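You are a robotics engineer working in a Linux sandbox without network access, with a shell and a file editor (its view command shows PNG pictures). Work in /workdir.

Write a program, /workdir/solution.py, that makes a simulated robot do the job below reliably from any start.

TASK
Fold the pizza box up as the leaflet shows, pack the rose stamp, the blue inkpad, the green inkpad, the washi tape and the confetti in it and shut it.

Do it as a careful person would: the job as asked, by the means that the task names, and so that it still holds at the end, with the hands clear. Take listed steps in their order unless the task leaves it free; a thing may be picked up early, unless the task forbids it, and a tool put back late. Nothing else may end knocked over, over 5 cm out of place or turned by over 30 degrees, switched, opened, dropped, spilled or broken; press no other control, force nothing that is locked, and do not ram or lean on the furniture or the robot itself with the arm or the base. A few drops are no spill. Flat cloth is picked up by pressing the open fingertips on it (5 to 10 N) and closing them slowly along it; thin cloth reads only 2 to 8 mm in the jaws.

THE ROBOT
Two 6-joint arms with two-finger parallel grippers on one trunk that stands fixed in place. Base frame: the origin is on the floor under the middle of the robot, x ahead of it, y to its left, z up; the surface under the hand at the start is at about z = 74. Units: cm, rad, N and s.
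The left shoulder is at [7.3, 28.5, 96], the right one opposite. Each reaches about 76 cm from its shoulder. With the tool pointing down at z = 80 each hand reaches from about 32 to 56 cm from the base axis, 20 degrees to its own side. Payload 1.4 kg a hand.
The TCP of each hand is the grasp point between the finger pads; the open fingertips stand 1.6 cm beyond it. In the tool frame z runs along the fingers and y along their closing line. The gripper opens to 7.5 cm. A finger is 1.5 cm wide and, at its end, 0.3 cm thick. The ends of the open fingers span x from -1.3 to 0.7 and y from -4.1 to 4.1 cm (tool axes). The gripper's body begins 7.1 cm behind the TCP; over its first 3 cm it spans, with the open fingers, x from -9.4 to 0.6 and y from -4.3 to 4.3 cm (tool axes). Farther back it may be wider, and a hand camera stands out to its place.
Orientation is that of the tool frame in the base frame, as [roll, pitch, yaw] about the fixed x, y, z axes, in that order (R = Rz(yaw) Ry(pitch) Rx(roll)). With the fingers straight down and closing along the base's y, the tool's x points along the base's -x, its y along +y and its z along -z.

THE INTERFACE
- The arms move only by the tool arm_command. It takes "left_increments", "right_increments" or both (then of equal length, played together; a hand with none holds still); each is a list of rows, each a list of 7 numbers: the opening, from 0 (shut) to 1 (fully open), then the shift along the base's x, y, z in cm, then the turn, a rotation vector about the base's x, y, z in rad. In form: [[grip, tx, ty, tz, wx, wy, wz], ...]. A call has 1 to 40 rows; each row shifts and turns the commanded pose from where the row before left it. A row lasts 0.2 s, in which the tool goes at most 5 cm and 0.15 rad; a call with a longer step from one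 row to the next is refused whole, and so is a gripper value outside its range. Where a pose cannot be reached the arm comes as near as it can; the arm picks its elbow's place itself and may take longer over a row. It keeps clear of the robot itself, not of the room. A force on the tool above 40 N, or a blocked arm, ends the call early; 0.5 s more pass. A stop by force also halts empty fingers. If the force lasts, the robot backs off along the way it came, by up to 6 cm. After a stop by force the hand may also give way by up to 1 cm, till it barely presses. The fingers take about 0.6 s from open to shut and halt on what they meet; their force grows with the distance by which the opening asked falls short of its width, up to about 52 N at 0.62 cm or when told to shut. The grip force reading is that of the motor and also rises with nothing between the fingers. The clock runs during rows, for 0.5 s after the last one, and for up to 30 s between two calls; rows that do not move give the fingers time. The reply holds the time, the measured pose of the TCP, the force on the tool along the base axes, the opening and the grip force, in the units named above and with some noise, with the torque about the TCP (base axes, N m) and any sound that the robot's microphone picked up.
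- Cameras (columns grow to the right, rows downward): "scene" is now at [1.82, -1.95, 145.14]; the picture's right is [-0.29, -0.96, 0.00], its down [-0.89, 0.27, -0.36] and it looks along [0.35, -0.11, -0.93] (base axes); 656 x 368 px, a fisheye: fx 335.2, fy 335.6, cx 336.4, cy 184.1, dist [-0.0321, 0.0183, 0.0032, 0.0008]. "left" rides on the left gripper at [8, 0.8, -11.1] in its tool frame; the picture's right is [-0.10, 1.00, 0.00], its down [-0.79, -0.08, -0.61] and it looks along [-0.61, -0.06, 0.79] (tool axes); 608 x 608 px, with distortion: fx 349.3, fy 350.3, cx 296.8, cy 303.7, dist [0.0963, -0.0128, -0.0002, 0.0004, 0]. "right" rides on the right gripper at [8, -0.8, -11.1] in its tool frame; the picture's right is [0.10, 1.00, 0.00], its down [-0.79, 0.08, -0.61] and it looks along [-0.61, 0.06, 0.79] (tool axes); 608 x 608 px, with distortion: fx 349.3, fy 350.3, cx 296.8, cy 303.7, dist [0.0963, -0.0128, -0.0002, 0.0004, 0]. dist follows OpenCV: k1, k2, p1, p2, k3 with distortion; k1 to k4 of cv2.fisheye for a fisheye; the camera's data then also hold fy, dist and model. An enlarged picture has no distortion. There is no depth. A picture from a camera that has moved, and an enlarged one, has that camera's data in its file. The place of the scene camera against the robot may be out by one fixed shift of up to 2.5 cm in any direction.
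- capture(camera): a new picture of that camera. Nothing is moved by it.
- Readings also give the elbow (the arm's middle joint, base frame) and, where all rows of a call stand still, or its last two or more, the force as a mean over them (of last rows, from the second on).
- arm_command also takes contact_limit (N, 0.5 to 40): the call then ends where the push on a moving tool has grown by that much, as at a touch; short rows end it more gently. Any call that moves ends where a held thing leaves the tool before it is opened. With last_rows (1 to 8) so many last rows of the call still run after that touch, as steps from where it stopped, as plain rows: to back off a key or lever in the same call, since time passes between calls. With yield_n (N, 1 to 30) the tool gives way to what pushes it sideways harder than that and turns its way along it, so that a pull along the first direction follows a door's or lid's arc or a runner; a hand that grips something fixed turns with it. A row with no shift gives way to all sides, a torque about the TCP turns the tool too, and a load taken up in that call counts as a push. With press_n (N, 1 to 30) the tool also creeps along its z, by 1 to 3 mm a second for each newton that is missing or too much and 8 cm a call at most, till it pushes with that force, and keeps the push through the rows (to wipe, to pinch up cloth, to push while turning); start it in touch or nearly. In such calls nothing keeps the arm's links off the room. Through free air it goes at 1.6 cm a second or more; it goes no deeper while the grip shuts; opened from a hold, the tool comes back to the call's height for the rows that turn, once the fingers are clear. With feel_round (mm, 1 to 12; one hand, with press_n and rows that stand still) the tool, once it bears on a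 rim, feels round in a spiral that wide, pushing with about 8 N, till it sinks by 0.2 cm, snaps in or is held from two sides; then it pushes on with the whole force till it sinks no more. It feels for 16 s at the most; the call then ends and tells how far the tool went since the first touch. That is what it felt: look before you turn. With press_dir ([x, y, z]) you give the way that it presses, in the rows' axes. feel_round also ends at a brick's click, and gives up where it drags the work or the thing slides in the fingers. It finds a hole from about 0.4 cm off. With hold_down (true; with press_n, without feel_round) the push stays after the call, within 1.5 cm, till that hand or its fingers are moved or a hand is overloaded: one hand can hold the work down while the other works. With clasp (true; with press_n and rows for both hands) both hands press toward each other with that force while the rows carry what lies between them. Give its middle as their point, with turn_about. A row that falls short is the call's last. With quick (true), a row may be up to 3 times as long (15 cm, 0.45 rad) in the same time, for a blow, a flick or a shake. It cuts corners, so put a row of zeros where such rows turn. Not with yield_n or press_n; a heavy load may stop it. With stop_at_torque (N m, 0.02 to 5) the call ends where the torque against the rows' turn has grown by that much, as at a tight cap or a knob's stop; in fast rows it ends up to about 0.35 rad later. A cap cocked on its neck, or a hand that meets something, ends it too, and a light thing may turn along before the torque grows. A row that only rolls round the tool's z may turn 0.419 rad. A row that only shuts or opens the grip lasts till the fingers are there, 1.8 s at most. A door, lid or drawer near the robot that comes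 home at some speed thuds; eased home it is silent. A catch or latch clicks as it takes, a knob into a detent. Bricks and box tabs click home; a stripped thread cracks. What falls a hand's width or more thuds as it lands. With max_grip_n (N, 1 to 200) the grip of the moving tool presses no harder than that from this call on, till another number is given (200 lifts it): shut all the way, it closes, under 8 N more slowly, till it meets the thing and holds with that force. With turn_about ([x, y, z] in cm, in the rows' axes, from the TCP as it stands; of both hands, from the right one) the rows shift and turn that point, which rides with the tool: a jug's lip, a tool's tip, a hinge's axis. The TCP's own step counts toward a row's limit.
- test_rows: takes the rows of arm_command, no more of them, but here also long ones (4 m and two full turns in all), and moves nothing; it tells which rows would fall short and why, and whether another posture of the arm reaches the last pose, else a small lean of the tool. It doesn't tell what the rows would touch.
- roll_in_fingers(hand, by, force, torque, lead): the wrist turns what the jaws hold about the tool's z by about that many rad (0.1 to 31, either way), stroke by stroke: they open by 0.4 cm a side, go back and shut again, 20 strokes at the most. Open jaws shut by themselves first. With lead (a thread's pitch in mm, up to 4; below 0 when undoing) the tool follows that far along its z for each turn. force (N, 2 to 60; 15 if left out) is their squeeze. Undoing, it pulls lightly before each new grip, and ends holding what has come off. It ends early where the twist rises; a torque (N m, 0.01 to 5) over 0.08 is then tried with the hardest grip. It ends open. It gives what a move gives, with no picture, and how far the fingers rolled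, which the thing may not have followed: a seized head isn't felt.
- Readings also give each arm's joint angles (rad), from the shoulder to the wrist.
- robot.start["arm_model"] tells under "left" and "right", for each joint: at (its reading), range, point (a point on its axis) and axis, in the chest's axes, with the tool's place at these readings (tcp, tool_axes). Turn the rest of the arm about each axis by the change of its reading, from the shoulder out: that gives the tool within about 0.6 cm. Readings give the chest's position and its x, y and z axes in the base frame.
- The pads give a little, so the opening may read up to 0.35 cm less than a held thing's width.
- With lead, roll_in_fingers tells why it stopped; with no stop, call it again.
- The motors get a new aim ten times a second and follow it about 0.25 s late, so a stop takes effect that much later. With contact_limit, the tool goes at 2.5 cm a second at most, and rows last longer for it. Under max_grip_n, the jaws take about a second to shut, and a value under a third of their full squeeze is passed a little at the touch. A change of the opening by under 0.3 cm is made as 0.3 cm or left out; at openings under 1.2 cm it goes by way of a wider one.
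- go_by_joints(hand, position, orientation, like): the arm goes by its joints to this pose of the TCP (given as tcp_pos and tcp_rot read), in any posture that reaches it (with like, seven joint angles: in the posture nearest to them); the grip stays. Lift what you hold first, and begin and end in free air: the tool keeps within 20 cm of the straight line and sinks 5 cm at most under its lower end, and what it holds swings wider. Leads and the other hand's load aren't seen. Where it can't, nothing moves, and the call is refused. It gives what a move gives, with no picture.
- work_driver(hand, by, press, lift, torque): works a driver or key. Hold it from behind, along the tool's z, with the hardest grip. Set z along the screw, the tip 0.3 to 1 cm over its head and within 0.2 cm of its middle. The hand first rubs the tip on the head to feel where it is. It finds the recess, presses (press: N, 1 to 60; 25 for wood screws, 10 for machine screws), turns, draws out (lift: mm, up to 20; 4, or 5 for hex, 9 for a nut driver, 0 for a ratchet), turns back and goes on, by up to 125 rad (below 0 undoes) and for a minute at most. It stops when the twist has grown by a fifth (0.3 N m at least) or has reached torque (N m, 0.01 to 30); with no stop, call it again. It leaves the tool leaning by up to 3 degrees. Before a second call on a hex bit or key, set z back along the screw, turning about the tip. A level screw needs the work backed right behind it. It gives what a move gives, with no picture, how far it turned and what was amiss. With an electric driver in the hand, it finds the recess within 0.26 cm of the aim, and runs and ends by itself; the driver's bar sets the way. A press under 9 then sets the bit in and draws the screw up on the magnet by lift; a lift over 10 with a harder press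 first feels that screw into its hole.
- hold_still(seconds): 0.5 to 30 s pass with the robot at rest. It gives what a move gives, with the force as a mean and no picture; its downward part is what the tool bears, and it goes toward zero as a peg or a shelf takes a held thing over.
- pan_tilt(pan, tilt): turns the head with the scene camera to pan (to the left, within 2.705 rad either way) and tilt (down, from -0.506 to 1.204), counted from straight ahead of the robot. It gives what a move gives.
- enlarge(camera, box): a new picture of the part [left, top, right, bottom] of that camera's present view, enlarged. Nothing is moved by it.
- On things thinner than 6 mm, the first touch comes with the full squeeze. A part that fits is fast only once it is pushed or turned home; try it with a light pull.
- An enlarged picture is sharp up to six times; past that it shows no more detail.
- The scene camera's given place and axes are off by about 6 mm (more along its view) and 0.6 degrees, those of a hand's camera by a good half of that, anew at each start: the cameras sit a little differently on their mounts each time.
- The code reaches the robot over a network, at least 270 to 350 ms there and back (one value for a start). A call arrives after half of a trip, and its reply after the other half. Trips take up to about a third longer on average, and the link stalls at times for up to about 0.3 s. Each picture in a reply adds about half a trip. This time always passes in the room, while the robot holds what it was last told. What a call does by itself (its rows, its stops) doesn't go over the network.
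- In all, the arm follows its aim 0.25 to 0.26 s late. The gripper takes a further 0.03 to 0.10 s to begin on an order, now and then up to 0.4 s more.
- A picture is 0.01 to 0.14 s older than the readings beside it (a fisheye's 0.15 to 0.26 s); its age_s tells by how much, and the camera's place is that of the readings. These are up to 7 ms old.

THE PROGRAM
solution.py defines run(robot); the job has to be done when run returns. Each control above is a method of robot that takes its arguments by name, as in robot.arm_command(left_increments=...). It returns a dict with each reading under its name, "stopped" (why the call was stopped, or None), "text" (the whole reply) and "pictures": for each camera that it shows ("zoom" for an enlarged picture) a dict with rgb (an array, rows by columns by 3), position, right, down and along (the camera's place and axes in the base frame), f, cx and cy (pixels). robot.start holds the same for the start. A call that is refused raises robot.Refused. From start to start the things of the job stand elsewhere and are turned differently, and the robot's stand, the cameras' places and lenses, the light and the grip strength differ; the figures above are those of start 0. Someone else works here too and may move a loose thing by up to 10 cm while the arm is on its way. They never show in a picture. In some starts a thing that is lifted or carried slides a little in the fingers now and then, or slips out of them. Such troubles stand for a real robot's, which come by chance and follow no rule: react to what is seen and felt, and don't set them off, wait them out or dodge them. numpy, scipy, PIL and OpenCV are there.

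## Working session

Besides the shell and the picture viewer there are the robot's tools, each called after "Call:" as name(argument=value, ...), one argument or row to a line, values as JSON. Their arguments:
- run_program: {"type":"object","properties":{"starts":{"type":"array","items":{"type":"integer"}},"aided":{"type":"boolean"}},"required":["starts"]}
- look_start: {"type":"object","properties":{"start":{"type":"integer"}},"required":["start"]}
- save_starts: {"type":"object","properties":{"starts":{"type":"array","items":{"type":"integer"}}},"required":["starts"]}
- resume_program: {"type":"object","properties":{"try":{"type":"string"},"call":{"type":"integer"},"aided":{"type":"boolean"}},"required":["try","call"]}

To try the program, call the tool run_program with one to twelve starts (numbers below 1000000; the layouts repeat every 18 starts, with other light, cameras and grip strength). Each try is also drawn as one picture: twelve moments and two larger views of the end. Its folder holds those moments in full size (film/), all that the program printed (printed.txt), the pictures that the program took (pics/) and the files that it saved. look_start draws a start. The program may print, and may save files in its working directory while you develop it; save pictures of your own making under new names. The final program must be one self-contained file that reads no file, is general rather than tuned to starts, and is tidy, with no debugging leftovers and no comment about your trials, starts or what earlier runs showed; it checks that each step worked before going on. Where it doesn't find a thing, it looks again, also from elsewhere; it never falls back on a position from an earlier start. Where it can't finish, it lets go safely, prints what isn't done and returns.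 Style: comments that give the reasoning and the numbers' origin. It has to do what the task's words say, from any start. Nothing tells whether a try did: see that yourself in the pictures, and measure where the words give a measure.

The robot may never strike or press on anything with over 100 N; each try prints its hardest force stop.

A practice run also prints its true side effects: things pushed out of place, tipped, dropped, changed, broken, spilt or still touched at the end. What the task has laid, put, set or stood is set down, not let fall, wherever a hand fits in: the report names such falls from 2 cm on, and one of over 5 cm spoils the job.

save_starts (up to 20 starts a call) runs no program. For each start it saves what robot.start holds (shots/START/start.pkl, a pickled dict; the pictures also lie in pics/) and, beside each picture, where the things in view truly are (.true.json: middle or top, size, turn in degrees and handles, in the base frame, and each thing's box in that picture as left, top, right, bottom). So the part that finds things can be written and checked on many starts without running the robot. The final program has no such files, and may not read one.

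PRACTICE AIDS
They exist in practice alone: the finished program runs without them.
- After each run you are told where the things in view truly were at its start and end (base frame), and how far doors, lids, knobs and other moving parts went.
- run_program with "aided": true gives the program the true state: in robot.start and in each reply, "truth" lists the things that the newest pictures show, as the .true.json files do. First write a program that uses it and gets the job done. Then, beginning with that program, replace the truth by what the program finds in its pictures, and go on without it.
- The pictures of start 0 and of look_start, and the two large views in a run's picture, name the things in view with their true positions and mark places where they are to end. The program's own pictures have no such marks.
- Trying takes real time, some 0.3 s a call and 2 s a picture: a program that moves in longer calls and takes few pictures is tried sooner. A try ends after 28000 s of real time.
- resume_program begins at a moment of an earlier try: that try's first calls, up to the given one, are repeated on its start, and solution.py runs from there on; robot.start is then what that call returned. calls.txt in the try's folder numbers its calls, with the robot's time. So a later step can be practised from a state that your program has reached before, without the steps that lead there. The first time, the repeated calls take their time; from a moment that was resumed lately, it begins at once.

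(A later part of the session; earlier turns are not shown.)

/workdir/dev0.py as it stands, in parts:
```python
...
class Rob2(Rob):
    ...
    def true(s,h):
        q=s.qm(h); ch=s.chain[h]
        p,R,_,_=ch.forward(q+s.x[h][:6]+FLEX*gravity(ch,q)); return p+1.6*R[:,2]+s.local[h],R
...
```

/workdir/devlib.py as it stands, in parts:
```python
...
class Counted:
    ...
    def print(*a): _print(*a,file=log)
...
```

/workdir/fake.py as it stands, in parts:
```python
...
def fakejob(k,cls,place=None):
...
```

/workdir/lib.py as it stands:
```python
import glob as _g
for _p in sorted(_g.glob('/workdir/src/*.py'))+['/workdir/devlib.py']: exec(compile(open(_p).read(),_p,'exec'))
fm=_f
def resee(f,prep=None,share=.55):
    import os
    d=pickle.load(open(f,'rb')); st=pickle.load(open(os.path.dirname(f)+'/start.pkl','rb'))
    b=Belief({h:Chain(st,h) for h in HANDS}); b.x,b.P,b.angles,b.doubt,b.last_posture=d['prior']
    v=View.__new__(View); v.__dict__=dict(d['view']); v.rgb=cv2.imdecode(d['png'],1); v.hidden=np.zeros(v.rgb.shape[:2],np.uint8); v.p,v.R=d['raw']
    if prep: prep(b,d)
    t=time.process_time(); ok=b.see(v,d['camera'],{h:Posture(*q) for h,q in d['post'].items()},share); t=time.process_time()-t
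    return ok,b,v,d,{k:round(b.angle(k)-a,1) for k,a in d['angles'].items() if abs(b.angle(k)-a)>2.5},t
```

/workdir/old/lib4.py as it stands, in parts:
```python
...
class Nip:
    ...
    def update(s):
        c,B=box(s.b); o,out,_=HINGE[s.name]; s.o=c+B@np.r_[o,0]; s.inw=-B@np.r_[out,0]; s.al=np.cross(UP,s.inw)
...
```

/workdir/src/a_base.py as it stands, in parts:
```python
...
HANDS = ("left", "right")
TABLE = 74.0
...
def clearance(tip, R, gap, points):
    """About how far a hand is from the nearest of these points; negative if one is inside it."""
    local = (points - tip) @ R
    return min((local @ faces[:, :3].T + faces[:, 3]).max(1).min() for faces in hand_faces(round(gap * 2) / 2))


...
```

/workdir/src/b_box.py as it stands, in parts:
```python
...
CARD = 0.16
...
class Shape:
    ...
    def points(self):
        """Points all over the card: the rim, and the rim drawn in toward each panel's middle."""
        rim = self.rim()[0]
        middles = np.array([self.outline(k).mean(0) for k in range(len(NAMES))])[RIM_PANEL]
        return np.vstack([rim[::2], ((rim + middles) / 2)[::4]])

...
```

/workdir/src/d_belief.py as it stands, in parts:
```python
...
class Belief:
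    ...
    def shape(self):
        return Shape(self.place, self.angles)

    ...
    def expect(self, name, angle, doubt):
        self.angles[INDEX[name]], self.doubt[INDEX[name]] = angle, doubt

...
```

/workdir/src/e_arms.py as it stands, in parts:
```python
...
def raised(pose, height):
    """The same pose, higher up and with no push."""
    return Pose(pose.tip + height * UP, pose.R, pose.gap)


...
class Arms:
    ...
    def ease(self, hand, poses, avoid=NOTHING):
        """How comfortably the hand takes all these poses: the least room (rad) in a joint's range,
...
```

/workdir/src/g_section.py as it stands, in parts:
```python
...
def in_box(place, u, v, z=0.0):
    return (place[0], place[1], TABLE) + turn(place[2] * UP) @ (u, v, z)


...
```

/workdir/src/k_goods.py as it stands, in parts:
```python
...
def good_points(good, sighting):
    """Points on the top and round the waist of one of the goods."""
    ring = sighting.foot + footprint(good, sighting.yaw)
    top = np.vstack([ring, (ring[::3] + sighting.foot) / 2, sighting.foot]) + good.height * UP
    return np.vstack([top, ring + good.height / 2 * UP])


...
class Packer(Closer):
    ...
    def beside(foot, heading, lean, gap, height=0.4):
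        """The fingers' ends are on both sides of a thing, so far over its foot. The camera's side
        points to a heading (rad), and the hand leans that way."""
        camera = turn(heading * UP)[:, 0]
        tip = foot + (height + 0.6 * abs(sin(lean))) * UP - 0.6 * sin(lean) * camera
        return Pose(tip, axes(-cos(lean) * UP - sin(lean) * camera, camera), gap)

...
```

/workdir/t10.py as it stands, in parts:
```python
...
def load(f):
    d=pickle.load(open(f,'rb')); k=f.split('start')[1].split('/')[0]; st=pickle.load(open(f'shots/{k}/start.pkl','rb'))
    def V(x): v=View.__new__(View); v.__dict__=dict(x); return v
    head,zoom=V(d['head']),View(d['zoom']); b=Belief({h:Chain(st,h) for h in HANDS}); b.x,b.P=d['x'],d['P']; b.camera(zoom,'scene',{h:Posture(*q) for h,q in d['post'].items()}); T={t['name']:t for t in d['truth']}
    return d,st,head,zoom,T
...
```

```bash
cd /workdir && cat src/i_tray.py devlib.py x4.py fake.py t8.py
```

```text
# ---------------------------------------------------------------- ears and front wall

def swept(poses):
    """Points on a hand in all these poses."""
    return np.vstack([hand_points(*pose[:3]) for pose in poses])


class Folder(Creaser):
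    """Turns the ears in and rolls the front wall over them. One hand pins the light box down meanwhile."""

    def pin(self, hand, spots, headings, force, avoid):
        """Press the shut fingers on one of these spots (u, v) of the flat card. The hand leans
        toward one of these headings (degrees from +u), clear of the points that the other will sweep."""
        def pose(spot, heading, lean, roll):
            away = turn((self.belief.place[2] + math.radians(heading)) * UP)[:, 0]
            R = axes(-cos(lean) * UP - sin(lean) * away, turn(math.radians(roll) * UP) @ away)
            return Pose(in_box(self.belief.place, *spot, CARD + 0.4 * sin(lean)), R, 0.0, -force * UP)

        options = [(spot, heading, lean, roll) for lean in (25, 33, 41) for spot in spots for heading in headings
                   for roll in (90, -90, 45, -45, 0)]
        card = self.belief.shape().points()
        avoid = np.vstack([avoid, card[card[:, 2] > TABLE + 2]])
        option = self.choose(hand, options, lambda o: [pose(*o), raised(pose(*o), 7)], avoid, enough=0.22)
        self.note("pin", option, LAST_EASE[0])
        self.hover(hand, lambda: raised(pose(*option), 7))
        self.land(hand, pose(*option))
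        return pose(*option)

    def turn_ear(self, name, top):
        """Pinch an ear from above and roll the wrist, which folds it nearly flat onto its side wall."""
        su, sv = (-1 if name[-1] == "L" else 1), (-1 if name[-2] == "F" else 1)
        start = max(self.belief.angle(name), 0)

        def pose(angle, side, gap=0.0, ahead=0.0):
            def run(angle):
                return turn(self.belief.place[2] * UP) @ (-su * sin(angle), sv * cos(angle), 0)

            # 1.4 cm of the fingers hold it; their slanted side needs more room at the crease.
            tip = in_box(self.belief.place, su * 8.13, sv * 6.78, 3.7) + (4.3 + 0.3 * side) * run(angle)
            return Pose(tip, axes(-UP, side * run(angle + ahead)), gap)

        def strokes(side, ahead):
            return [pose(start, side, 6, ahead)] + [pose(angle, side) for angle in np.linspace(start + ahead, top, 6)]

        # Where the wrist's range is short, the jaws come down already turned a little.
        side, ahead = self.choose("left", [(s, a) for a in (0, 12, 24) for s in (-1, 1)], lambda o: strokes(*o))
        self.note("ear", name, side, ahead, LAST_EASE[0])
        spots = [(0, -15)] if sv > 0 else [(-6 * su, -16.5), (-3 * su, -16.5)]
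        headings = (-90, -110, -70) if sv > 0 else (-73, -55, -90) if su < 0 else (-143, -160, -125)
        pinned = self.pin("right", spots, headings, 12, swept(strokes(side, ahead)))
        self.hover("left", lambda: raised(pose(start, side, 6, ahead), 6))
        start = max(self.belief.angle(name), 0)
        self.move("left", raised(pose(start, side, 6, ahead), 3), pose(start, side, 6, ahead), step=2)
        self.move("left", pose(start + ahead, side), hold=4)
        self.belief.expect(name, start, 10)
        if not 0.07 < self.posture["left"].gap < 0.5:
            raise Trouble("the jaws missed the ear")
        self.belief.expect(name, 90, 15)
        self.move("left", *[pose(angle, side)._replace(moment=su * sv * (10 + angle / 8) * UP)
                            for angle in np.linspace(start + ahead + 10, top, 9)], hold=1)
        self.note("rolled")
        self.move("left", *[pose(angle, side) for angle in np.linspace(top - 10, 90, 4)])
        self.move("left", pose(90, side, 3.5), hold=2)
        self.move("left", raised(pose(90, side, 3.5), 7))
        self.belief.expect(name, 89, 6)
        self.belief.loosen(0.5, 2)
        self.park("left")
        self.take_off("right", pinned)

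    def fold_ear(self, name):
        for tries in range(5):
            if self.belief.angle(name) > 78:
                return
            try:
                self.settle()
                self.turn_ear(name, 168 + min(tries, 2))
            except Trouble as trouble:
                self.recover(trouble)
            self.inspect()
        raise GiveUp(f"the {name} doesn't stay in")

    @staticmethod
    def on_front(wall, roll, far):
        """In the front's section: a point this far along the outer face of the inner wall, when the
        front wall is up by one angle and the two creases of its top have rolled by another."""
        return along_panels((5.17, wall), (0.58, roll / 2), (far, roll / 2), off=-CARD / 2)

    def front_style(self, strokes):
        """The right hand's lean for some strokes at the front, and the points that it sweeps in them."""
        style = self.choose("right", [(1, lean) for lean in (0, 10, 20, 30)],
                            lambda style: strokes(Section(self.belief.place, "front", *style)), enough=0.2)
        self.note("front", style, LAST_EASE[0])
        return style, swept(strokes(Section(self.belief.place, "front", *style)))

    def lift_front(self):
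        """Raise the 11 cm long front. It is too wide to be spanned, so one finger pushes against
        its cut edge and lifts that by friction. A first short lift leaves the edge off the table,
        where the pad takes a better hold."""
        def at_edge(cut, wall, roll, depth, tilt, push):
            x, z = self.on_front(wall, roll, 5.09) - depth * ray(max(90 + tilt, wall + roll))
            return cut.jaws(tilt, 3, outer=(x, max(z, 0.05)), on_outer=(push, 0))

        def on_table(x, push):
            return cut.jaws(-8, 3, outer=(x, 0.05), on_outer=(push, -3))

        def engage():
            self.move("right", on_table(-12, 0), on_table(-10.84, 7), step=0.7, hold=1)
            off = cut.fingers(self.pose("right"), 3)[1][0] + 10.84
            self.note("edge", off)
            if abs(off) > 1.3:
                raise Trouble("the finger didn't catch the front's edge")
            cut.origin += off * cut.plane[0]

        def strokes(cut):
            return [at_edge(cut, *stage) for stage in (
                (1, 4, 0, -8, 4), (8, 18, 0.2, -6, 4), (20, 26, 0.2, -8, 3), (40, 28, 0.6, -18, 1.5),
                (60, 28, 0.9, -28, 1.5), (78, 28, 1.0, -35, 1.5))]

        style, sweep = self.front_style(strokes)
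        pinned = self.pin("left", [(-2.5, 0.8), (-2.5, -0.5)], (90, 105, 75), 20, sweep)
        self.hover("right", lambda: Section(self.belief.place, "front", *style).jaws(-8, 3, outer=(-12.3, 6)))
        cut = Section(self.belief.place, "front", *style)
        self.land("right", cut.jaws(-8, 3, outer=(-12.3, 0), on_outer=(0, -4)))
        engage()
        self.move("right", *[at_edge(cut, *stage) for stage in ((1, 2, 0, -8, 4), (5, 8, 0, -6, 4), (1, 2, 0, -8, 3))], step=0.6)
        self.move("right", cut.jaws(-8, 3, outer=(-12.3, 0.5)), step=1.5)
        engage()
        self.belief.expect("front", 30, 14)
        self.belief.expect("top", 5, 6)
        self.move("right", *strokes(cut), step=1)
        self.note("front up")
        self.move("right", at_edge(cut, 50, 22, 0.7, -30, 0), at_edge(cut, 30, 10, 0.5, -35, 0), cut.jaws(-40, 3, outer=(-13, 8)))
        self.belief.loosen(0.5, 2)
        self.park("right")
        self.take_off("left", pinned)

    def wrench(self, cut, wall, roll, stand_off=0.0):
        """The upper finger pushes the inner wall on, 1 cm from its edge, while the lower one backs the
        front wall. With the upper one standing off, the lower one pushes that wall itself.
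        The hand lies no flatter than 30 degrees, or it would meet the table."""
        push = np.interp(wall + roll, (50, 100, 130), (0, 1, 3)) * face(wall + roll) * (stand_off == 0)
        upper = self.on_front(wall, roll, 4.1) - stand_off * face(wall + roll)
        behind = 0.1 if stand_off else np.interp(roll, (125, 150), (0.7, 0.3))
        lower = along_panels((np.interp(roll, (75, 100, 150), (3.8, 3.6, 2.0)), wall), off=-behind)
        x, z = upper - lower
        tilt = -min(math.degrees(math.atan2(z, x)), 60)
        across = face(90 + tilt)
        upper = upper - 0.3 * across * max(0, across @ face(wall + roll))
        return cut.jaws(tilt, np.clip(across @ (upper - lower), 1, WIDE), inner=upper, on_inner=push)

    FRONT_WAY = ((26, 0), (40, 10), (55, 15), (70, 18), (85, 22), (86, 55), (86, 75), (86, 100), (86, 125), (87, 150))

    def hold_side(self, avoid):
        """The left hand holds the near side wall upright and presses it on the table. That steadies
        the box, and gives the front wall something to stop against."""
        def strokes(cut, depth):
            return [self.astride(cut, 90, 0, CARD, depth, shut=True)]

        styles = [(1, lean, shift, tilt) for lean in (12, 24, 33) for shift in (2, 3.2) for tilt in (-12,)]
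        cut, depth, _ = self.take_edge("sideL", strokes, styles, avoid)
        upright, = strokes(cut, depth)
        self.move("left", upright, hold=2)
        self.belief.expect("sideL", 90, 3)
        self.see("left")
        self.move("left", upright._replace(force=-12 * UP), hold=1)
        return cut, 0, depth

    def roll_front(self, press):
        """Stand the front wall up, roll the inner wall over the ears and lock it in the bottom."""
        belief = self.belief

        def strokes(cut):
            return [self.wrench(cut, *stage) for stage in self.FRONT_WAY[1::2]] + [cut.jaws(3, 2, inner=(0.7, 1.4))]

        def cut():
            return Section(belief.place, "front", *style)

        def state():
            return belief.angle("front"), np.clip(belief.angle("top") + belief.angle("inner"), 0, 150)

        def ready():
            pose = self.wrench(cut(), *state(), stand_off=1.0)
            return pose._replace(tip=pose.tip - 4 * pose.R[:, 2])

        style, sweep = self.front_style(strokes)
        held = self.hold_side(sweep)
        self.hover("right", ready)
        wall, roll = state()
        way = [(max(w, wall), max(r, roll)) for w, r in self.FRONT_WAY if r > roll or w > wall]
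        if roll > 45:  # pressed on now, the inner wall would drag the ears along and come down on them
            way = [(w, roll, 1.0) for w in (65, 80, 93) if w > wall] + [(w, r) for w, r in way if r > roll]
        for name, angle in (("front", 62), ("top", 50), ("inner", 50)):
            belief.expect(name, angle, 18)
        self.move("right", *[self.wrench(cut(), *stage) for stage in [(wall, roll, 1.0)] + way], step=1.1)
        self.lock_front(cut(), press)
        self.release(*held)

    def lock_front(self, cut, press):
        """Squeeze the inner wall upright, let its tabs sink into their slots and press them home."""
        # The tabs have to be scraped along the bottom, which takes a hard squeeze low down.
        self.move("right", cut.span((2.3, 1.4), (-0.3, 1.4), on_inner=(-2, -press)), step=1, hold=2, squeeze=45)
        self.move("right", cut.jaws(2, 0.74, inner=(0.66, 1.4), shut=True), hold=5)
        self.note("shut", self.posture["right"].gap)
        if not 0.55 < self.posture["right"].gap < 0.95:  # the double wall is 0.74 cm thick
            raise Trouble("the inner wall doesn't go down")
        # The squeeze holds the tabs up, and let go at once they would skid out over the slots' rim.
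        # So the inner finger goes on leaning on the wall, and strokes it downward, as the jaws open.
        finger, _ = cut.fingers(self.pose("right"), 0.72)
        leaning = cut.jaws(3, 1.8, inner=finger, on_inner=(-4, -5))
        self.move("right", leaning._replace(gap=0), hold=1)
        self.move("right", leaning, hold=6)
        self.note("leaning")
        self.move("right", cut.jaws(2, 2.4, inner=finger + (0.8, -0.3)), cut.jaws(-10, 2.4, inner=(1.4, 4.2)),
                  raised(self.saddle(cut, 0), 0.7), step=1.5, squeeze=40)
        for force in (4, 8, 12):
            if self.heard.count("click") < 2:
                self.move("right", self.saddle(cut, force), step=0.5, hold=2)
                self.note("press", force, self.heard)
        self.leave_front(cut)

    @staticmethod
    def saddle(cut, force):
        """The tilted, slightly open jaws sit on the front wall's top like a V and press it down."""
        return cut.jaws(-40, 2.2, inner=(1.1, 4.8), on_inner=(0, -force))

    def hold_front(self, force):
        cut, = self.approach("right", "front", lambda cut: [self.saddle(cut, force)], [(1, lean) for lean in (0, 12, -12, 24)], 5)
        self.move("right", raised(self.saddle(cut, 0), 1.7), step=2)
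        self.move("right", self.saddle(cut, force), step=0.4, hold=2)
        return cut

    def leave_front(self, cut):
        self.move("right", self.saddle(cut, 0), cut.jaws(-45, 2.2, inner=(-1, 6.3)), cut.jaws(-45, 2.2, inner=(-5, 7.5)), step=2.5)

    LOCKED = {"front": 89.5, "top": 84, "inner": 96, "earFL": 89.5, "earFR": 89.5, "sideL": 89, "sideR": 89}

    def fold_front(self):
        """Work on the front till the tabs have clicked and the wall is seen to stand by itself."""
        belief = self.belief
        for tries in range(10):
            self.note("front is", belief.angles[1:4], self.heard)
            try:
                if belief.angle("front") < 84:
                    self.settle()
                self.heard = ""
                if belief.angle("front") < 22:
                    self.lift_front()
                else:
                    self.roll_front(4 + min(tries, 5))
            except Trouble as trouble:
                self.recover(trouble)
            if "click" in self.heard:
                for name, angle in self.LOCKED.items():
                    belief.expect(name, angle, 2)
            self.inspect()
            if belief.angle("front") >= 84:  # only the inner wall, standing on its tabs, holds it so
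                if "click" in self.heard:
                    return belief.fix(self.LOCKED)
                belief.expect("top", 72, 2)
                belief.expect("inner", 104, 2)
        raise GiveUp("the front wall doesn't lock")

import pickle,time,sys,glob
np.set_printoptions(precision=2,suppress=True,linewidth=200)
TN={'left side':'sideL','right side':'sideR','left front ear':'earFL','right front ear':'earFR','left back ear':'earBL','right back ear':'earBR','front wall':'front','wall top':'top','inner wall':'inner','back wall':'back','lid':'lid','lid flap':'flap','left lid wing':'wingL','right lid wing':'wingR'}
def truth(r): return {t['name'].replace('pizza box ',''):t for t in r.get('truth',[])}
def tangles(r): return {TN[n]:t['now'] for n,t in truth(r).items() if n in TN}
def tplace(r):
    b=truth(r).get('pizza box'); return None if b is None else np.array([*b['centre'][:2],np.radians(b['yaw'])])
def overlay(view,shape,edges=True):
    im=np.ascontiguousarray(view.rgb[:,:,::-1]).copy(); im[view.hidden>0]//=2
    e=Edges(view)
    if edges: im[e.place[:,1].astype(int),e.place[:,0].astype(int)]=(255,120,0)
    panel,point,across,along,contrast=expected_edges(shape,view)
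    for q,c in zip(view.project(point),contrast): cv2.circle(im,tuple((q*16).astype(int).tolist()),26,(0,255,0) if c==1 else (0,255,255) if c>0 else (255,255,255),-1,cv2.LINE_AA,4)
    return im
def sheet(ims,cols=3,size=608,out='w/m.png'):
    ims=[cv2.resize(i,None,fx=size/max(i.shape[:2]),fy=size/max(i.shape[:2]),interpolation=cv2.INTER_AREA) for i in ims]
    H=max(i.shape[0] for i in ims);W=max(i.shape[1] for i in ims); cols=min(cols,len(ims)); M=np.zeros((-(-len(ims)//cols)*H,cols*W,3),np.uint8)
    for k,i in enumerate(ims): M[k//cols*H:k//cols*H+i.shape[0],k%cols*W:k%cols*W+i.shape[1]]=i
    cv2.imwrite(out,M)
def label(im,t): cv2.putText(im,t,(4,im.shape[0]-8),0,.6,(0,255,255),2); return im
def _f(x):
    if isinstance(x,(float,np.floating)): return f'{x:.2f}'.rstrip('0').rstrip('.')
    if isinstance(x,(np.ndarray,list,tuple)): return '['+' '.join(_f(y) for y in x)+']'
    return str(x)
LAST={}
def _note(s,*what):
    T=tangles(s.reply); LAST.update(T); p=tplace(s.reply)
    print(f"{s.reply['time']:.0f}/{NCALL[0]}",' '.join(_f(w) for w in what),'|',' '.join(f'{k}={a:.0f}' for k,a in LAST.items() if k in FOCUS),'' if p is None else _f(np.round(p*[1,1,57.3],1)))
FOCUS=set()
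Creaser.note=_note
_pic=Eyes.picture
def _picture(s,camera):
    rb=s.robot; cap=rb.capture
    class W:
        def capture(_,**k):
            r=cap(**k); s.reply=dict(s.reply,truth=r.get('truth',[])); return r
    s.robot=W()
    try: return _pic(s,camera)
    finally: s.robot=rb
Eyes.picture=_picture
_cu=Eyes.close_up
def _close_up(s,pts):
    rb=s.robot
    class W:
        def enlarge(_,**k):
            r=rb.enlarge(**k); s.reply=dict(s.reply,truth=r.get('truth',[])); return r
    s.robot=W()
    try: return _cu(s,pts)
    finally: s.robot=rb
Eyes.close_up=_close_up
_see=Belief.see; SEES=[]
def _bsee(b,view,camera,post,*a):
    prior=(b.x.copy(),b.P.copy(),b.angles.copy(),b.doubt.copy(),dict(b.last_posture)); raw=(view.p.copy(),view.R.copy())
    ok=_see(b,view,camera,post,*a); j=JOB[0]; T=tangles(j.reply); p=tplace(j.reply)
    err={k:round(b.angle(k)-a) for k,a in T.items() if abs(b.angle(k)-a)>5}
    n=len(SEES); SEES.append(1)
    if not ok or err or VERBOSE: print(f'   see#{n} {camera} {ok} {_f(np.round(b.fit))}',err or '', '' if p is None else _f(np.round((b.place-p)*[1,1,57.3],1)))
    cv2.imwrite(f'see{n:03d}.jpg',label(overlay(view,b.shape()),f'{n} {camera} {ok}'),[cv2.IMWRITE_JPEG_QUALITY,80])
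    pickle.dump(dict(prior=prior,raw=raw,view={k:v for k,v in view.__dict__.items() if k not in('rgb','hidden')},png=cv2.imencode('.png',view.rgb)[1],camera=camera,post={h:tuple(q) for h,q in post.items()},angles=T,place=p),open(f'see{n:03d}.pkl','wb'))
    return ok
_play=Arms.play
def _dplay(s,tracks,*a,**k):
    try: return _play(s,tracks,*a,**k)
    except Trouble as t:
        import inspect as I
        h=list(tracks)[0]
        print('  STOP in',' < '.join(f'{f.function}:{f.lineno}' for f in I.stack()[1:5]),'rows',len(tracks[h]),'tip',_f(s.pose(h).tip),'z',_f(s.pose(h).R[:,2]),'F',s.reply[h+'_contact_force'],'q',_f(s.posture[h].q),'call',NCALL[0],[l[:200] for l in s.reply['text'].splitlines() if 'reach' in l])
        raise
Arms.play=_dplay
NCALL=[0]
class Counted:
    def __init__(s,rb): s.rb=rb; s.start=rb.start; s.Refused=rb.Refused
    def __getattr__(s,n):
        f=getattr(s.rb,n)
        def g(**k): NCALL[0]+=1; return f(**k)
        return g
JOB=[]; VERBOSE=False
_print=print
def devjob(robot,cls):
    global print
    log=open('log.txt','w',buffering=1)
    def print(*a): _print(*a,file=log)
    Belief.see=_bsee; j=cls(Counted(robot)); JOB.append(j)
    pickle.dump({k:v for k,v in robot.start.items() if k!='pictures'},open('start.pkl','wb')); return j
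_inspect=Eyes.inspect
def _dinspect(s):
    _inspect(s); b=s.belief
    pickle.dump(dict(belief=(b.x,b.P,b.angles,b.doubt,b.last_posture),arms=(s.bias,s.aim,s.sent,s.slip,s.gap),heard=s.heard,fixed=b.fixed,extra={k:getattr(s,k) for k in getattr(s,'KEEP',())}),open(f'ck{NCALL[0]}.pkl','wb'))
Eyes.inspect=_dinspect
def resumed(robot,cls,run,call,see=None):
    robot.start={**pickle.load(open(f'/workdir/runs/{run}/start.pkl','rb')),**robot.start}
    j=devjob(robot,cls); b=j.belief; NCALL[0]=call; j.fingers_seen=dict.fromkeys(HANDS,3)
    if see is None:
        d=pickle.load(open(f'/workdir/runs/{run}/ck{call}.pkl','rb')); b.x,b.P,b.angles,b.doubt,b.last_posture=d['belief']; j.bias,j.aim,j.sent,j.slip,j.gap=d['arms']; j.heard=d['heard']; b.fixed=d.get('fixed',b.fixed)
        for k,v in d['extra'].items(): setattr(j,k,v)
    else: b.x,b.P,b.angles,b.doubt,b.last_posture=pickle.load(open(f'/workdir/runs/{run}/see{see:03d}.pkl','rb'))['prior']
    j.table=Table(j.overview(),b.shape()); j.clutter=j.table.points; j.inspect(); return j
def guarded(f):
    def run(robot):
        import traceback
        try: f(robot)
        except Exception: print(traceback.format_exc())
    return run
def snap(j,name,cam='scene'):
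    v=j.close_up(j.belief.shape().points()) if cam=='scene' else j.picture(cam)
    cv2.imwrite(f'snap_{name}.jpg',label(np.ascontiguousarray(v.rgb[:,:,::-1]),name))
@guarded
def run(robot):
    j=resumed(robot,Closer,'071_start13',428); j.belief.fix(j.LOCKED)
    FOCUS.update({'wingR'}); j.crease('wingR',86,163)
    FOCUS.update({'back','lid','flap'}); j.raise_back(); j.inspect(); j.note('back done',j.belief.angles)
    if j.belief.angle('back')<20: return
    FOCUS.update({'wingL','wingR'}); j.shut_lid(); j.inspect(); j.note('shut',j.belief.angles)
from lib import *
import traceback
class Fake:
    class Refused(Exception): pass
    def __init__(s,start):
        s.start=start; s.r={k:v for k,v in start.items() if k!='pictures'}; s.t=0; s.force=200; s.pose={h:(np.array(s.r[h+'_tcp_pos'],float),Rotation.from_euler('xyz',s.r[h+'_tcp_rot']).as_matrix()) for h in HANDS}
    def arm_command(s,max_grip_n=None,**k):
        s.force=max_grip_n or s.force; s.r=dict(s.r,text='heard: click, click' if s.force==45 else '',stopped=None)
        for h in HANDS:
            rows=k.get(h+'_increments')
            if not rows: continue
            assert 1<=len(rows)<=40
            p,R=s.pose[h]
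            for g,*d in rows:
                assert np.linalg.norm(d[:3])<=5 and np.linalg.norm(d[3:])<=.15 and 0<=g<=1,(g,d)
                p=p+d[:3]; R=turn(d[3:])@R
            s.pose[h]=p,R; n=len(rows)
            s.r[h+'_tcp_pos']=p; s.r[h+'_tcp_rot']=Rotation.from_matrix(R).as_euler('xyz')
            s.r[h+'_finger_gap']=max(g*7.5,s.held(h))
        s.t+=.2*n+.9; s.r['time']=s.t; return s.r
    def held(s,h): return {12:5.7,45:.72}.get(s.force,.16)
    def hold_still(s,seconds): return s.r
    def pan_tilt(s,**k): return s.r
def fakejob(k,cls,place=None):
    d=pickle.load(open(glob.glob(f'runs/057_start{k}/sv.pkl')[0],'rb')); st=pickle.load(open(f'shots/{k}/start.pkl','rb'))
    j=cls(Fake(st)); v=View.__new__(View); v.__dict__=dict(d['head']); j.head=v
    j.belief.x[:3]=d['x'][:3]; j.table=Table(v,j.belief.shape()); j.clutter=j.table.points
    if place is not None: j.belief.x[:3]=place
    j.see=lambda hand:True; j.see_from_head=lambda share=0:True
    j.note=lambda *w:print(f'{j.robot.t:.0f}',*map(fm,w))
    def land(hand,pose): j.move(hand,raised(pose,1.2),pose)
    j.land=land
    last={}; mv,pl,ps=j.move,j.play,j.pose
    def play(tr,*a,**k):
        for h in tr: last.pop(h,None)
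        pl(tr,*a,**k)
    def move(h,*p,**k): mv(h,*p,**k); last[h]=p[-1]
    j.play,j.move,j.pose=play,move,lambda h: Pose(*last[h][:3]) if h in last else ps(h)
    return j
from fake import *
exec(open('x2.py').read())
k=int(sys.argv[1]); j=fakejob(k,Closer,eval(sys.argv[2]) if len(sys.argv)>2 else None)
def lift(name,_l=j.lift): a=j.belief.angle(name); _l(name); j.belief.expect(name,12 if a<5 else 22,1)
j.lift=lift
t=time.process_time(); job(j); print('cpu',time.process_time()-t)
```

```bash
cd /workdir && python t13.py "[40,15,-.03]" 2>&1 | tail -20; python - <<'E'
import json
for k in range(18):
    d=json.load(open(f'shots/{k}/pics/000_scene.true.json')); d=d if isinstance(d,list) else d['things']
    T={t['name']:t for t in d}
    for c in('left','right'):
        d=json.load(open(f'shots/{k}/pics/000_{c}.true.json')); d=d if isinstance(d,list) else d['things']; T.update({t['name']:t for t in d})
    print(k,' '.join(f"{n[:6]}({t['centre'][0]:.0f},{t['centre'][1]:.0f},{t.get('yaw',0):.0f})" for n,t in T.items() if 'centre' in t and not n.startswith('pizza box ')))
E
```

```text
0 r32 h-90 0.28/0.14 | r24[0 -1.4] h180 0.72/0.16 | r24[4.2 0] h180 0.73/0.07 | r32[3.5 0.7] h180 0.53/0.06 | l32[0 2.1] h180 0.37/-0.02 3.1
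1 r32 h-90 0.37/0.18 | r24[0 -1.4] h180 0.73/0.16 | r24[4.2 0] h180 0.37/0.07 | r32[3.5 0.7] h180 0.53/0.06 | r0[-9.8 -4.2] h0 0.43/-0.08 3.0
2 r32 h-90 0.28/0.14 | r24[0 -1.4] h180 0.47/0.16 | r24[4.2 0] h180 0.73/0.07 | r32[3.5 0.7] h180 0.53/0.06 | l32[0 2.1] h180 0.53/-0.02 3.2
3 r32 h-90 0.37/0.18 | l24 h180 0.22/0.10 | r12 h180 0.68/0.09 | r24 h-90 0.70/0.11 | r-24[-0.7 -0.7] h0 0.44/-0.05 2.5
4 l0 h90 0.15/0.07 | l24 h180 0.47/0.10 | r12 h180 0.73/0.09 | l-12 h-90 0.25/0.11 | l12 h180 0.62/0.09 1.2
5 l24 h90 0.36/0.18 | r24[0 -1.4] h180 0.49/0.16 | r24[4.2 0] h180 0.73/0.07 | r32[3.5 0.7] h180 0.53/0.06 | l32[0 2.1] h180 0.53/-0.02 3.2
6 l24 h90 0.10/0.05 | l12 h180 0.29/0.13 | r12 h180 0.81/0.09 | r24 h-90 0.73/0.11 | r-24[-0.7 -0.7] h0 0.44/-0.05 2.2
7 r32 h-90 0.28/0.14 | r24[0 -1.4] h180 0.23/0.12 | r24[4.2 0] h180 0.73/0.07 | r32[3.5 0.7] h180 0.53/0.06 | l32[0 2.1] h180 0.53/-0.02 2.9
8 r32 h-90 0.28/0.14 | r24[0 -1.4] h180 0.73/0.16 | r24[4.2 0] h180 0.73/0.07 | l12[3.5 0.7] h180 0.34/0.11 | l32[0 2.1] h180 0.53/-0.02 3.0
9 l24 h90 0.37/0.19 | l0 h180 0.25/0.11 | r12 h180 0.44/0.09 | r24 h-90 0.73/0.11 | l32 h180 0.36/0.14 1.3
10 l12 h90 0.31/0.15 | l0 h180 0.43/0.11 | l0 h180 0.37/0.09 | l0 h-90 0.48/0.13 | l12 h180 0.12/0.06 1.0
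11 r32 h-90 0.37/0.19 | r24[0 -1.4] h180 0.30/0.15 | r24[4.2 0] h180 0.38/0.07 | r32[3.5 0.7] h180 0.53/0.06 | r0[-9.8 -4.2] h0 0.70/-0.08 3.1
12 r32 h-90 0.28/0.14 | r24[0 -1.4] h180 0.73/0.16 | r24[4.2 0] h180 0.51/0.07 | l24[3.5 0.7] h180 0.31/0.10 | l32[0 2.1] h180 0.53/-0.02 3.1
13 r32 h-90 0.38/0.19 | l12 h180 0.16/0.08 | r12 h180 0.36/0.09 | r24 h-90 0.73/0.11 | r-24[-0.7 -0.7] h0 0.44/-0.05 2.2
14 l0 h90 0.14/0.07 | l24 h180 0.44/0.10 | r12 h180 0.82/0.09 | l0 h-90 0.12/0.06 | l12 h180 0.60/0.09 1.1
15 l0 h90 0.21/0.10 | l0 h180 0.37/0.11 | l0 h180 0.37/0.09 | l0 h-90 0.16/0.08 | l32 h180 0.53/0.14 1.2
16 r32 h-90 0.28/0.14 | r24[0 -1.4] h180 0.47/0.16 | r24[4.2 0] h180 0.73/0.07 | r32[3.5 0.7] h180 0.53/0.06 | l32[0 2.1] h180 0.53/-0.02 3.1
17 l0 h90 0.10/0.05 | l0 h180 0.43/0.11 | l-12 h180 0.08/0.04 | l-12 h-90 0.19/0.10 | l24 h180 0.36/0.18 1.2
0 pizza (32,3,-16) rose s(40,-21,-85) blue i(47,-20,-94) green (47,-28,-86) washi (40,-28,-90) confet(32,-24,-90)
1 pizza (48,20,-9) rose s(43,-22,89) blue i(36,-22,80) green (37,-15,87) washi (44,-15,84) confet(51,-20,84) gift g(44,-19,84)
2 pizza (45,16,22) rose s(50,-11,-85) blue i(57,-10,-94) green (57,-18,-87) washi (50,-18,-90) confet(43,-14,-90) gift g(50,-14,-90)
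3 pizza (44,14,3) rose s(39,-25,50) blue i(34,-20,42) green (39,-15,49) washi (44,-20,45) confet(46,-28,45) gift g(41,-23,45) folded(56,-50,-91)
4 pizza (37,21,8) rose s(40,-6,-85) blue i(47,-5,-94) green (47,-13,-86) washi (40,-13,-90) confet(32,-9,-90)
5 pizza (37,20,3) rose s(46,-9,-82) blue i(53,-8,-91) green (53,-16,-84) washi (46,-16,-87) confet(39,-13,-87) gift g(46,-12,-87)
6 pizza (38,16,6) rose s(32,-21,-8) blue i(33,-14,-16) green (40,-16,-9) washi (38,-23,-13) confet(33,-29,-13) gift g(35,-22,-13)
7 pizza (46,17,5) rose s(54,-11,-120) blue i(60,-15,-129) green (56,-21,-122) washi (50,-17,-125) confet(46,-10,-125) gift g(52,-14,-125)
8 pizza (46,29,5) rose s(47,-9,-179) blue i(47,-16,173) green (39,-16,180) washi (40,-9,176) confet(44,-2,176) gift g(44,-9,176)
9 pizza (39,21,-5) rose s(40,-10,1) blue i(41,-3,-7) green (48,-3,0) washi (47,-10,-4) confet(43,-18,-4) folded(56,-40,-91)
10 pizza (43,29,10) rose s(40,-5,89) blue i(32,-5,81) green (33,2,88) washi (40,2,84) confet(47,-3,84)
11 pizza (33,9,-5) rose s(34,-28,88) blue i(27,-27,79) green (28,-20,86) washi (35,-21,83) confet(42,-26,83) gift g(34,-25,83) folded(51,-50,-89)
12 pizza (32,14,-19) rose s(44,-18,-176) blue i(44,-25,175) green (37,-25,-178) washi (37,-18,179) confet(41,-11,179) gift g(41,-18,179)
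13 pizza (52,23,-2) rose s(46,-14,23) blue i(43,-7,14) green (50,-5,21) washi (52,-11,18) confet(51,-19,18)
14 pizza (32,19,-8) rose s(39,-7,-108) blue i(45,-10,-117) green (42,-16,-109) washi (36,-14,-113) confet(31,-7,-113) gift g(37,-10,-113)
15 pizza (34,20,-15) rose s(33,-14,26) blue i(30,-7,17) green (37,-5,25) washi (39,-11,21) confet(38,-19,21) gift g(36,-13,21)
16 pizza (43,14,0) rose s(50,-11,-85) blue i(57,-10,-94) green (57,-18,-86) washi (50,-18,-90) confet(42,-14,-90)
17 pizza (33,18,-10) rose s(31,-12,-16) blue i(33,-5,-24) green (40,-8,-17) washi (38,-14,-21) confet(32,-20,-21) gift g(34,-13,-21)
```

View /workdir/start0/pics/000_scene.png

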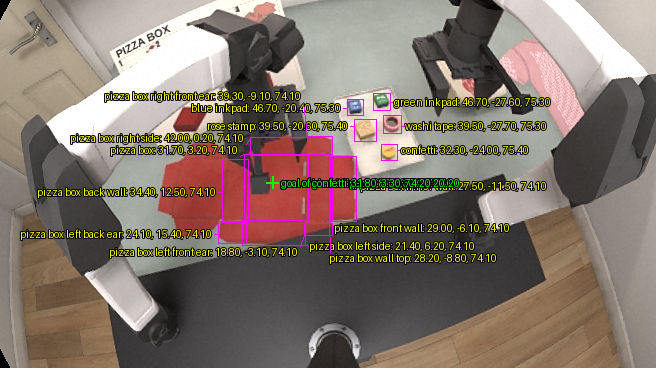

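```bash
cd /workdir && cat > t14.py <<'E'
from fake import *
j=fakejob(10,Packer,[40,15,0]); j.clutter=j.clutter[:0]
for n,a in dict(j.LOCKED,wingL=88,wingR=88,flap=43,earBL=88,earBR=88,back=30).items(): j.belief.expect(n,a,1)
B=eval(sys.argv[1]) if len(sys.argv)>1 else list(j.BERTHS.values())
for place in ([40,15,0],[38,15,0],[38,12,0],[40,9,0],[38,9,0],[36,9,0],[38,6,0],[38,3,0],[38,19,0]):
    j.belief.x[:3]=place; card=j.belief.shape().points(); near=card[card[:,2]>TABLE+1.5]
    out=[]
    for g,(u,v,au) in zip(GOODS,B):
        s=''
        for hand in HANDS:
            ok=[]
            for h in ((90,-90) if au else (0,180)):
                for lean in (-32,-24,-12,0,12,24,32):
                    p=j.beside(in_box(place,u,v,CARD),np.radians(h),lean,g.width+.8)
                    e=min(j.ease(hand,[p,raised(p,j.CARRY)]),clearance(*p[:3],near)/5)
                    ok.append((e,h,lean))
            e,h,lean=max(ok); s+=f' {hand[0]}{e:.2f}({h},{lean})n{sum(o[0]>.05 for o in ok)}'
        out.append(s)
        near=np.vstack([near,good_points(g,Sighting(in_box(place,u,v,CARD),0,1))])
    print(place[:2],' |'.join(out))
E
python t14.py
```

```text
[40, 15]  l0.63(90,0)n6 r0.36(-90,32)n1 | l0.13(180,12)n3 r0.03(180,32)n0 | l0.09(180,0)n3 r0.09(180,12)n2 | l0.13(-90,0)n5 r0.11(-90,24)n2 | l0.22(180,24)n3 r-0.09(0,-24)n0
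[38, 15]  l0.63(90,0)n6 r0.44(-90,32)n1 | l0.13(180,12)n3 r0.08(180,24)n1 | l0.09(180,0)n3 r0.09(180,12)n2 | l0.12(90,12)n5 r0.11(-90,24)n2 | l0.22(180,24)n3 r-0.06(0,-24)n0
[38, 12]  l0.63(90,0)n6 r0.44(-90,32)n2 | l0.13(180,12)n3 r0.13(180,12)n2 | l0.09(180,0)n3 r0.09(180,0)n3 | l0.12(90,12)n4 r0.12(-90,12)n3 | l0.22(180,24)n3 r0.14(180,32)n1
[40, 9]  l0.63(90,0)n5 r0.44(-90,32)n2 | l0.13(180,12)n3 r0.13(180,12)n2 | l0.09(180,0)n3 r0.09(180,0)n3 | l0.12(90,12)n4 r0.12(-90,12)n3 | l0.22(180,24)n3 r0.18(180,24)n2
[38, 9]  l0.63(90,0)n5 r0.44(-90,32)n3 | l0.13(180,12)n3 r0.13(180,12)n3 | l0.09(180,0)n3 r0.09(180,0)n3 | l0.12(90,12)n3 r0.12(-90,12)n3 | l0.22(180,24)n3 r0.22(180,24)n2
[36, 9]  l0.63(90,0)n5 r0.44(-90,32)n3 | l0.11(180,0)n2 r0.11(180,0)n2 | l0.09(180,0)n2 r0.09(180,0)n2 | l0.12(90,12)n3 r0.13(-90,0)n4 | l0.22(180,24)n3 r0.22(180,24)n2
[38, 6]  l0.63(90,0)n5 r0.44(-90,32)n3 | l0.13(180,12)n3 r0.13(180,12)n3 | l0.09(180,0)n3 r0.09(180,0)n3 | l0.12(90,12)n3 r0.13(-90,0)n4 | l0.22(180,24)n3 r0.22(180,24)n3
[38, 3]  l0.58(90,0)n5 r0.44(-90,32)n3 | l0.13(180,12)n3 r0.13(180,12)n3 | l0.09(180,0)n3 r0.09(180,0)n3 | l0.12(90,12)n3 r0.13(-90,0)n5 | l0.22(180,24)n3 r0.22(180,24)n3
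[38, 19]  l0.63(90,0)n7 r-0.17(-90,32)n0 | l0.13(180,12)n3 r-0.17(0,-24)n0 | l0.09(180,0)n3 r0.07(180,24)n1 | l0.13(-90,0)n6 r0.11(-90,24)n2 | l0.22(180,24)n3 r-0.18(0,-32)n0
```

```bash
cd /workdir && sed -n '/^class Table/,$p' src/c_vision.py; cat src/d_belief.py
```

```text
class Table:
    """How far the table reaches, and what stands on it besides the box: tray, leaflet and shirts."""

    def __init__(self, view, shape):
        flat, shown = from_above(view)
        tone = np.log(cv2.GaussianBlur(flat, (0, 0), 1) + 5)
        tone = np.dstack([tone[..., 0] - tone[..., 1], tone[..., 0]])  # how warm, and how bright in red
        from_box = distance_to(silhouette(shape, view))
        box = from_box < 1.0

        # The table's own tone is a smooth function of the place, fitted to the cells that are like it.
        x, y = np.meshgrid(np.linspace(-1, 1, len(MAP_X)), np.linspace(-1, 1, len(MAP_Y)), indexing="ij")
        terms = np.dstack([np.ones_like(x), x, y, x * x, x * y, y * y])
        off = tone - np.median(tone[shown & ~box & (from_box < 6)], 0)
        for _ in range(4):
            like = shown & ~box & (np.abs(off) < (0.035, 0.15)).all(2)
            off = tone - terms @ np.linalg.lstsq(terms[like], tone[like], rcond=None)[0]
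        labels, _ = ndimage.label(ndimage.binary_opening(shown & (np.abs(off) < (0.06, 0.45)).all(2) | box, iterations=3))
        bare = np.argwhere(labels == np.bincount(labels[box]).argmax())[:, ::-1].astype(np.int32)
        table = cv2.fillConvexPoly(np.zeros(box.shape, np.uint8), cv2.convexHull(bare), 1) > 0

        # White is about 0.08 warmer than the table and 0.25 brighter; half of that parts the two.
        things = table & shown & ~box & (np.abs(off[..., 0]) / 0.08 + off[..., 1] / 0.25 > 1)
        things = ndimage.binary_opening(ndimage.binary_fill_holes(things), iterations=2)
        labels, count = ndimage.label(things)
        points = []
        for k in range(1, count + 1):
            part = labels == k
            if part.sum() * CELL**2 < 40:
                things &= ~part
            elif part[-1].any() and np.ptp(MAP_Y[part.any(0)]) > 35:
                # The leaflet, 42 by 30 cm, leans back at 60 degrees from its near edge.
                columns = np.flatnonzero(part.any(0))[::3]
                foot = np.c_[MAP_X[part[:, columns].argmax(0)], MAP_Y[columns], np.full(len(columns), TABLE)]
                points += [foot + up * np.array([cos(60), 0, sin(60)]) for up in np.arange(0, 30, 1.5)]
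            else:
                rows, columns = np.nonzero(part[::3, ::3])
                heights = np.where(distance_to(~part)[3 * rows, 3 * columns] < 2, TRAY_RIM, GOODS_TOP)
                points.append(np.c_[MAP_X[3 * rows], MAP_Y[3 * columns], TABLE + heights])
        self.points = np.vstack(points + [np.empty((0, 3))])
        self.free = distance_to(things) - distance_to(~things)
        self.inside = distance_to(~table) - distance_to(table)

    def colour(self, view):
        """The bare table's colour in a picture."""
        flat, shown = from_above(view)
        bare = shown & (self.free > 1.5) & (self.inside > 2) & (redness(flat) < 0.1)
        if bare.sum() < 30:
            raise Trouble("no bare table is in view")
        return np.median(flat[bare], 0)

    @staticmethod
    def lookup(field, points):
        return ndimage.map_coordinates(field, np.moveaxis(cells(points), -1, 0)[::-1], order=1, mode="nearest")


# ---------------------------------------------------------------- what is where

class Belief:
    """The box's place and angles, and the errors of the arms and cameras, as one Kalman filter.

    The readings are degrees off, and differently so in each posture. But a picture of the box
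    tells where the hand is against the box, which is what a fold needs. So each joint gets an
    error of five terms (constant, linear, square, sag, and one that holds only near the posture
    of the last picture), and each picture corrects these along with the box."""

    MIDDLE = np.array([0.0, 0.8, 1.3, 0.8, 1.57, 0.0])  # a usual working posture
    SAG = np.radians([0.03, 0.03, 0.03, 0.6, 0.6, 0.6])  # rad a N m
    LOCAL = np.radians([0.25, 0.2, 0.3, 0.4, 0.4, 0.4])
    PLACE, SCENE = np.arange(3), np.arange(3, 9)
    JOINTS = {"left": np.arange(9, 39).reshape(6, 5), "right": np.arange(45, 75).reshape(6, 5)}
    MOUNT = {"left": np.arange(39, 45), "right": np.arange(75, 81)}

    def __init__(self, chains):
        self.chains = chains
        self.x = np.zeros(81)
        spread = np.zeros(81)
        spread[self.SCENE] = [1.5] * 3 + [0.012] * 3  # the stated errors of the cameras
        for hand in HANDS:
            spread[self.JOINTS[hand]] = np.c_[np.full(6, 0.04), np.full(6, 0.02), np.full(6, 0.005), self.SAG, self.LOCAL]
            spread[self.MOUNT[hand]] = [0.3] * 3 + [0.007] * 3
            self.x[self.JOINTS[hand][:, 3]] = self.SAG
        self.P = np.diag(spread**2)
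        self.last_posture = {hand: self.MIDDLE for hand in HANDS}
        self.angles, self.doubt = np.zeros(len(NAMES)), np.full(len(NAMES), 0.3)
        self.fixed = np.zeros(len(NAMES), bool)

    @property
    def place(self):
        return self.x[self.PLACE]

    def shape(self):
        return Shape(self.place, self.angles)

    def angle(self, name):
        return self.angles[INDEX[name]]

    def expect(self, name, angle, doubt):
        self.angles[INDEX[name]], self.doubt[INDEX[name]] = angle, doubt

    def fix(self, angles):
        """These creases are locked at these angles from now on."""
        for name, angle in angles.items():
            self.expect(name, angle, 0.3)
            self.fixed[INDEX[name]] = True

    def relax(self, doubt, folded=3):
        """No loose crease that has been folded so far is known to better than this; they creep."""
        self.doubt = np.where((self.angles > folded) & ~self.fixed, np.maximum(self.doubt, doubt), self.doubt)

    def loosen(self, shift, degrees):
        """The box may have slid and turned by about so much."""
        self.P[self.PLACE, self.PLACE] += np.array([shift, shift, math.radians(degrees)]) ** 2

    def terms(self, hand, q):
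        off = q - self.MIDDLE
        near = math.exp(-np.sum((q - self.last_posture[hand]) ** 2 * (4, 4, 2, 0.5, 0.5, 0.1)))
        return np.c_[np.ones(6), off, off**2, self.chains[hand].weight(q), np.full(6, near)]

    def joint_error(self, hand, q):
        return dots(self.terms(hand, q), self.x[self.JOINTS[hand]])

    def arm(self, hand, q):
        """Chain.forward for where the arm truly is when it reads q."""
        return self.chains[hand].forward(q + self.joint_error(hand, q))

    def put_box(self, place):
        """Forget where the box was; it is now about here."""
        self.x[self.PLACE] = place
        self.P[self.PLACE] = self.P[:, self.PLACE] = 0
        self.loosen(1.5, 4)

    def take_in(self, H, surprise, noise):
        """The Kalman step for a measurement that depends on the state by H."""
        gain = self.P @ H.T @ np.linalg.inv(H @ self.P @ H.T + noise**2 * np.eye(len(H)))
        self.x += gain @ surprise
        self.P -= gain @ H @ self.P

    def arrive(self, hand, q):
        """The arm is in a new posture, so the local part of its error has partly faded."""
        near, local = self.terms(hand, q)[0, 4], self.JOINTS[hand][:, 4]
        self.x[local] *= near
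        self.P[local] *= near
        self.P[:, local] *= near
        self.P[local, local] += (1.05 - near**2) * self.LOCAL**2
        self.last_posture[hand] = q

    def touch(self, hand, q, point, height):
        """This point of a hand is known to lie at this height."""
        _, _, points, dirs = self.arm(hand, q)
        self.arrive(hand, q)
        H = np.zeros((1, len(self.x)))
        H[0, self.JOINTS[hand]] = np.cross(dirs, point - points)[:, 2:] * self.terms(hand, q)
        self.take_in(H, [height - point[2]], 0.08)

    def see_fingers(self, view, hand, posture):
        """Find how a hand's camera truly sits from where the open fingers' ends show. False if they don't."""
        tip, R, _, _ = self.chains[hand].forward(posture.q)
        ends = tip + corners((0.5,), (-posture.gap / 2 - 0.22, posture.gap / 2 + 0.22), (0,)) @ R.T
        mount = self.MOUNT[hand]

        def pixels(error):
            return view.project(view.p + (ends - view.p - R @ error[:3]) @ turn(R @ error[3:]))

        guess = pixels(self.x[mount])
        found = [finger_end(view, pixel) for pixel in guess]
        if any(pixel is None for pixel in found) or np.abs(found - guess).max() > 25:
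            return False
        H = np.zeros((4, len(self.x)))
        H[:, mount] = np.column_stack([(pixels(self.x[mount] + 1e-3 * e) - guess).ravel() * 1e3 for e in np.eye(6)])
        self.take_in(H, (found - guess).ravel(), 1.0)
        return True

    def camera(self, view, camera, postures):
        """Put a view's camera where it is believed to be and mark what the robot hides in it.

        Returns a function that places the camera for any state, and the matrix by which errors
        of the state show as a shift and turn of the box in this picture."""
        middle = np.array([*self.place[:2], TABLE])
        H = np.zeros((6, len(self.x)))
        H[[0, 1, 5], self.PLACE] = 1
        if camera == "scene":
            mount, p0, R0, frame = self.SCENE, view.p, view.R, np.eye(3)

            def put(x):
                view.p, view.R = p0 + x[mount[:3]], turn(x[mount[3:]]) @ R0
        else:
            q, chain, joints, mount = postures[camera].q, self.chains[camera], self.JOINTS[camera], self.MOUNT[camera]
            self.arrive(camera, q)
            terms = self.terms(camera, q)
            tip, frame, points, dirs = chain.forward(q)
            p0, R0 = frame.T @ (view.p - tip), frame.T @ view.R
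            H[:, joints] = -np.vstack([np.cross(dirs, middle - points).T, dirs.T])[:, :, None] * terms

            def put(x):
                tip, R, _, _ = chain.forward(q + dots(terms, x[joints]))
                view.p, view.R = tip + R @ (p0 + x[mount[:3]]), R @ turn(x[mount[3:]]) @ R0
        put(self.x)
        H[:3, mount[:3]] = -frame
        H[:, mount[3:]] = -np.vstack([np.cross(frame.T, middle - view.p).T, frame])

        for hand, posture in postures.items():
            tip, R, points, _ = self.arm(hand, posture.q)
            parts = hand_parts(posture.gap)
            for part in parts[:3] if hand == camera else parts:
                view.hide(tip + part @ R.T, 8)
            if hand != camera:
                ball = corners(*[(-3.2, 3.2)] * 3)
                for a, b in zip(points[1:5], points[2:]):
                    view.hide(np.vstack([a + ball, b + ball]), 4)
        return put, H

    def see(self, view, camera, postures, share=0.55):
        """Fit the box to a picture and take that in; not so, and False, unless this share of its edges is found."""
        put, H = self.camera(view, camera, postures)
        edges = Edges(view)
        S = H @ self.P @ H.T
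        spread = self.P @ H.T @ np.linalg.inv(S)  # the likeliest change of state for a shift and turn
        prior = np.diag(np.r_[np.zeros(6), self.doubt**-2])
        prior[:6, :6] = np.linalg.inv(S)

        def overlay(z):
            x = self.x + spread @ z[:6]
            put(x)
            return match_shape(Shape(x[self.PLACE], self.angles + z[6:]), view, edges)

        def settle(z, reaches):
            """Gauss-Newton steps in which edges farther off than the reach (cm) count less and less."""
            for reach in reaches:
                m = overlay(z)
                # Neighbouring points share their errors, so each counts as if good to 2 mm only.
                w = m.weight / (1 + (m.offset**2 + m.unlike**2) / reach**2) ** 2 / max(0.2, reach) ** 2
                told = m.slopes.T @ (w[:, None] * m.slopes)
                z = z + np.linalg.solve(told + prior, m.slopes.T @ (w * m.offset) - prior @ z)
            m = overlay(z)
            weight, found = shared_weights(m), np.exp(-(m.offset**2 + m.unlike**2) / 0.17**2)
            return weight @ (found - 0.35) - z @ prior @ z / 2, z, told, weight @ found, weight.sum()

        def best_of(fits):
            return max(fits, key=lambda fit: fit[0])

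        coarse, fine = (1.5, 1.0, 0.7, 0.5, 0.35), (0.3, 0.2, 0.15, 0.12)
        zero = np.zeros(len(prior))
        best = best_of([settle(zero, coarse + fine), settle(zero, (0.5,) + fine)])
        for k in np.argsort(-self.doubt)[:np.sum(self.doubt > 4.5)]:
            # A crease that may be far from its expected angle is tried at many, 8 degrees apart.
            count = int(2.5 * self.doubt[k] / 8)
            starts = np.tile(best[1], (2 * count + 1, 1))
            starts[:, 6 + k] = 8 * np.arange(-count, count + 1)
            other = best_of([settle(z, (0.5, 0.3)) for z in starts if -6 < self.angles[k] + z[6 + k] < 185])
            best = best_of([best, settle(other[1], fine)])
        _, z, told, found, expected = best
        self.fit = found, expected
        if found < 15 or found < share * expected:
            put(self.x)
            return False
        after = np.linalg.inv(told + prior)
        self.x += spread @ z[:6]
        self.P -= spread @ (S - after[:6, :6]) @ spread.T
        self.angles = self.angles + z[6:]
        self.doubt = np.sqrt(np.diag(after)[6:])
        put(self.x)
        return True
```

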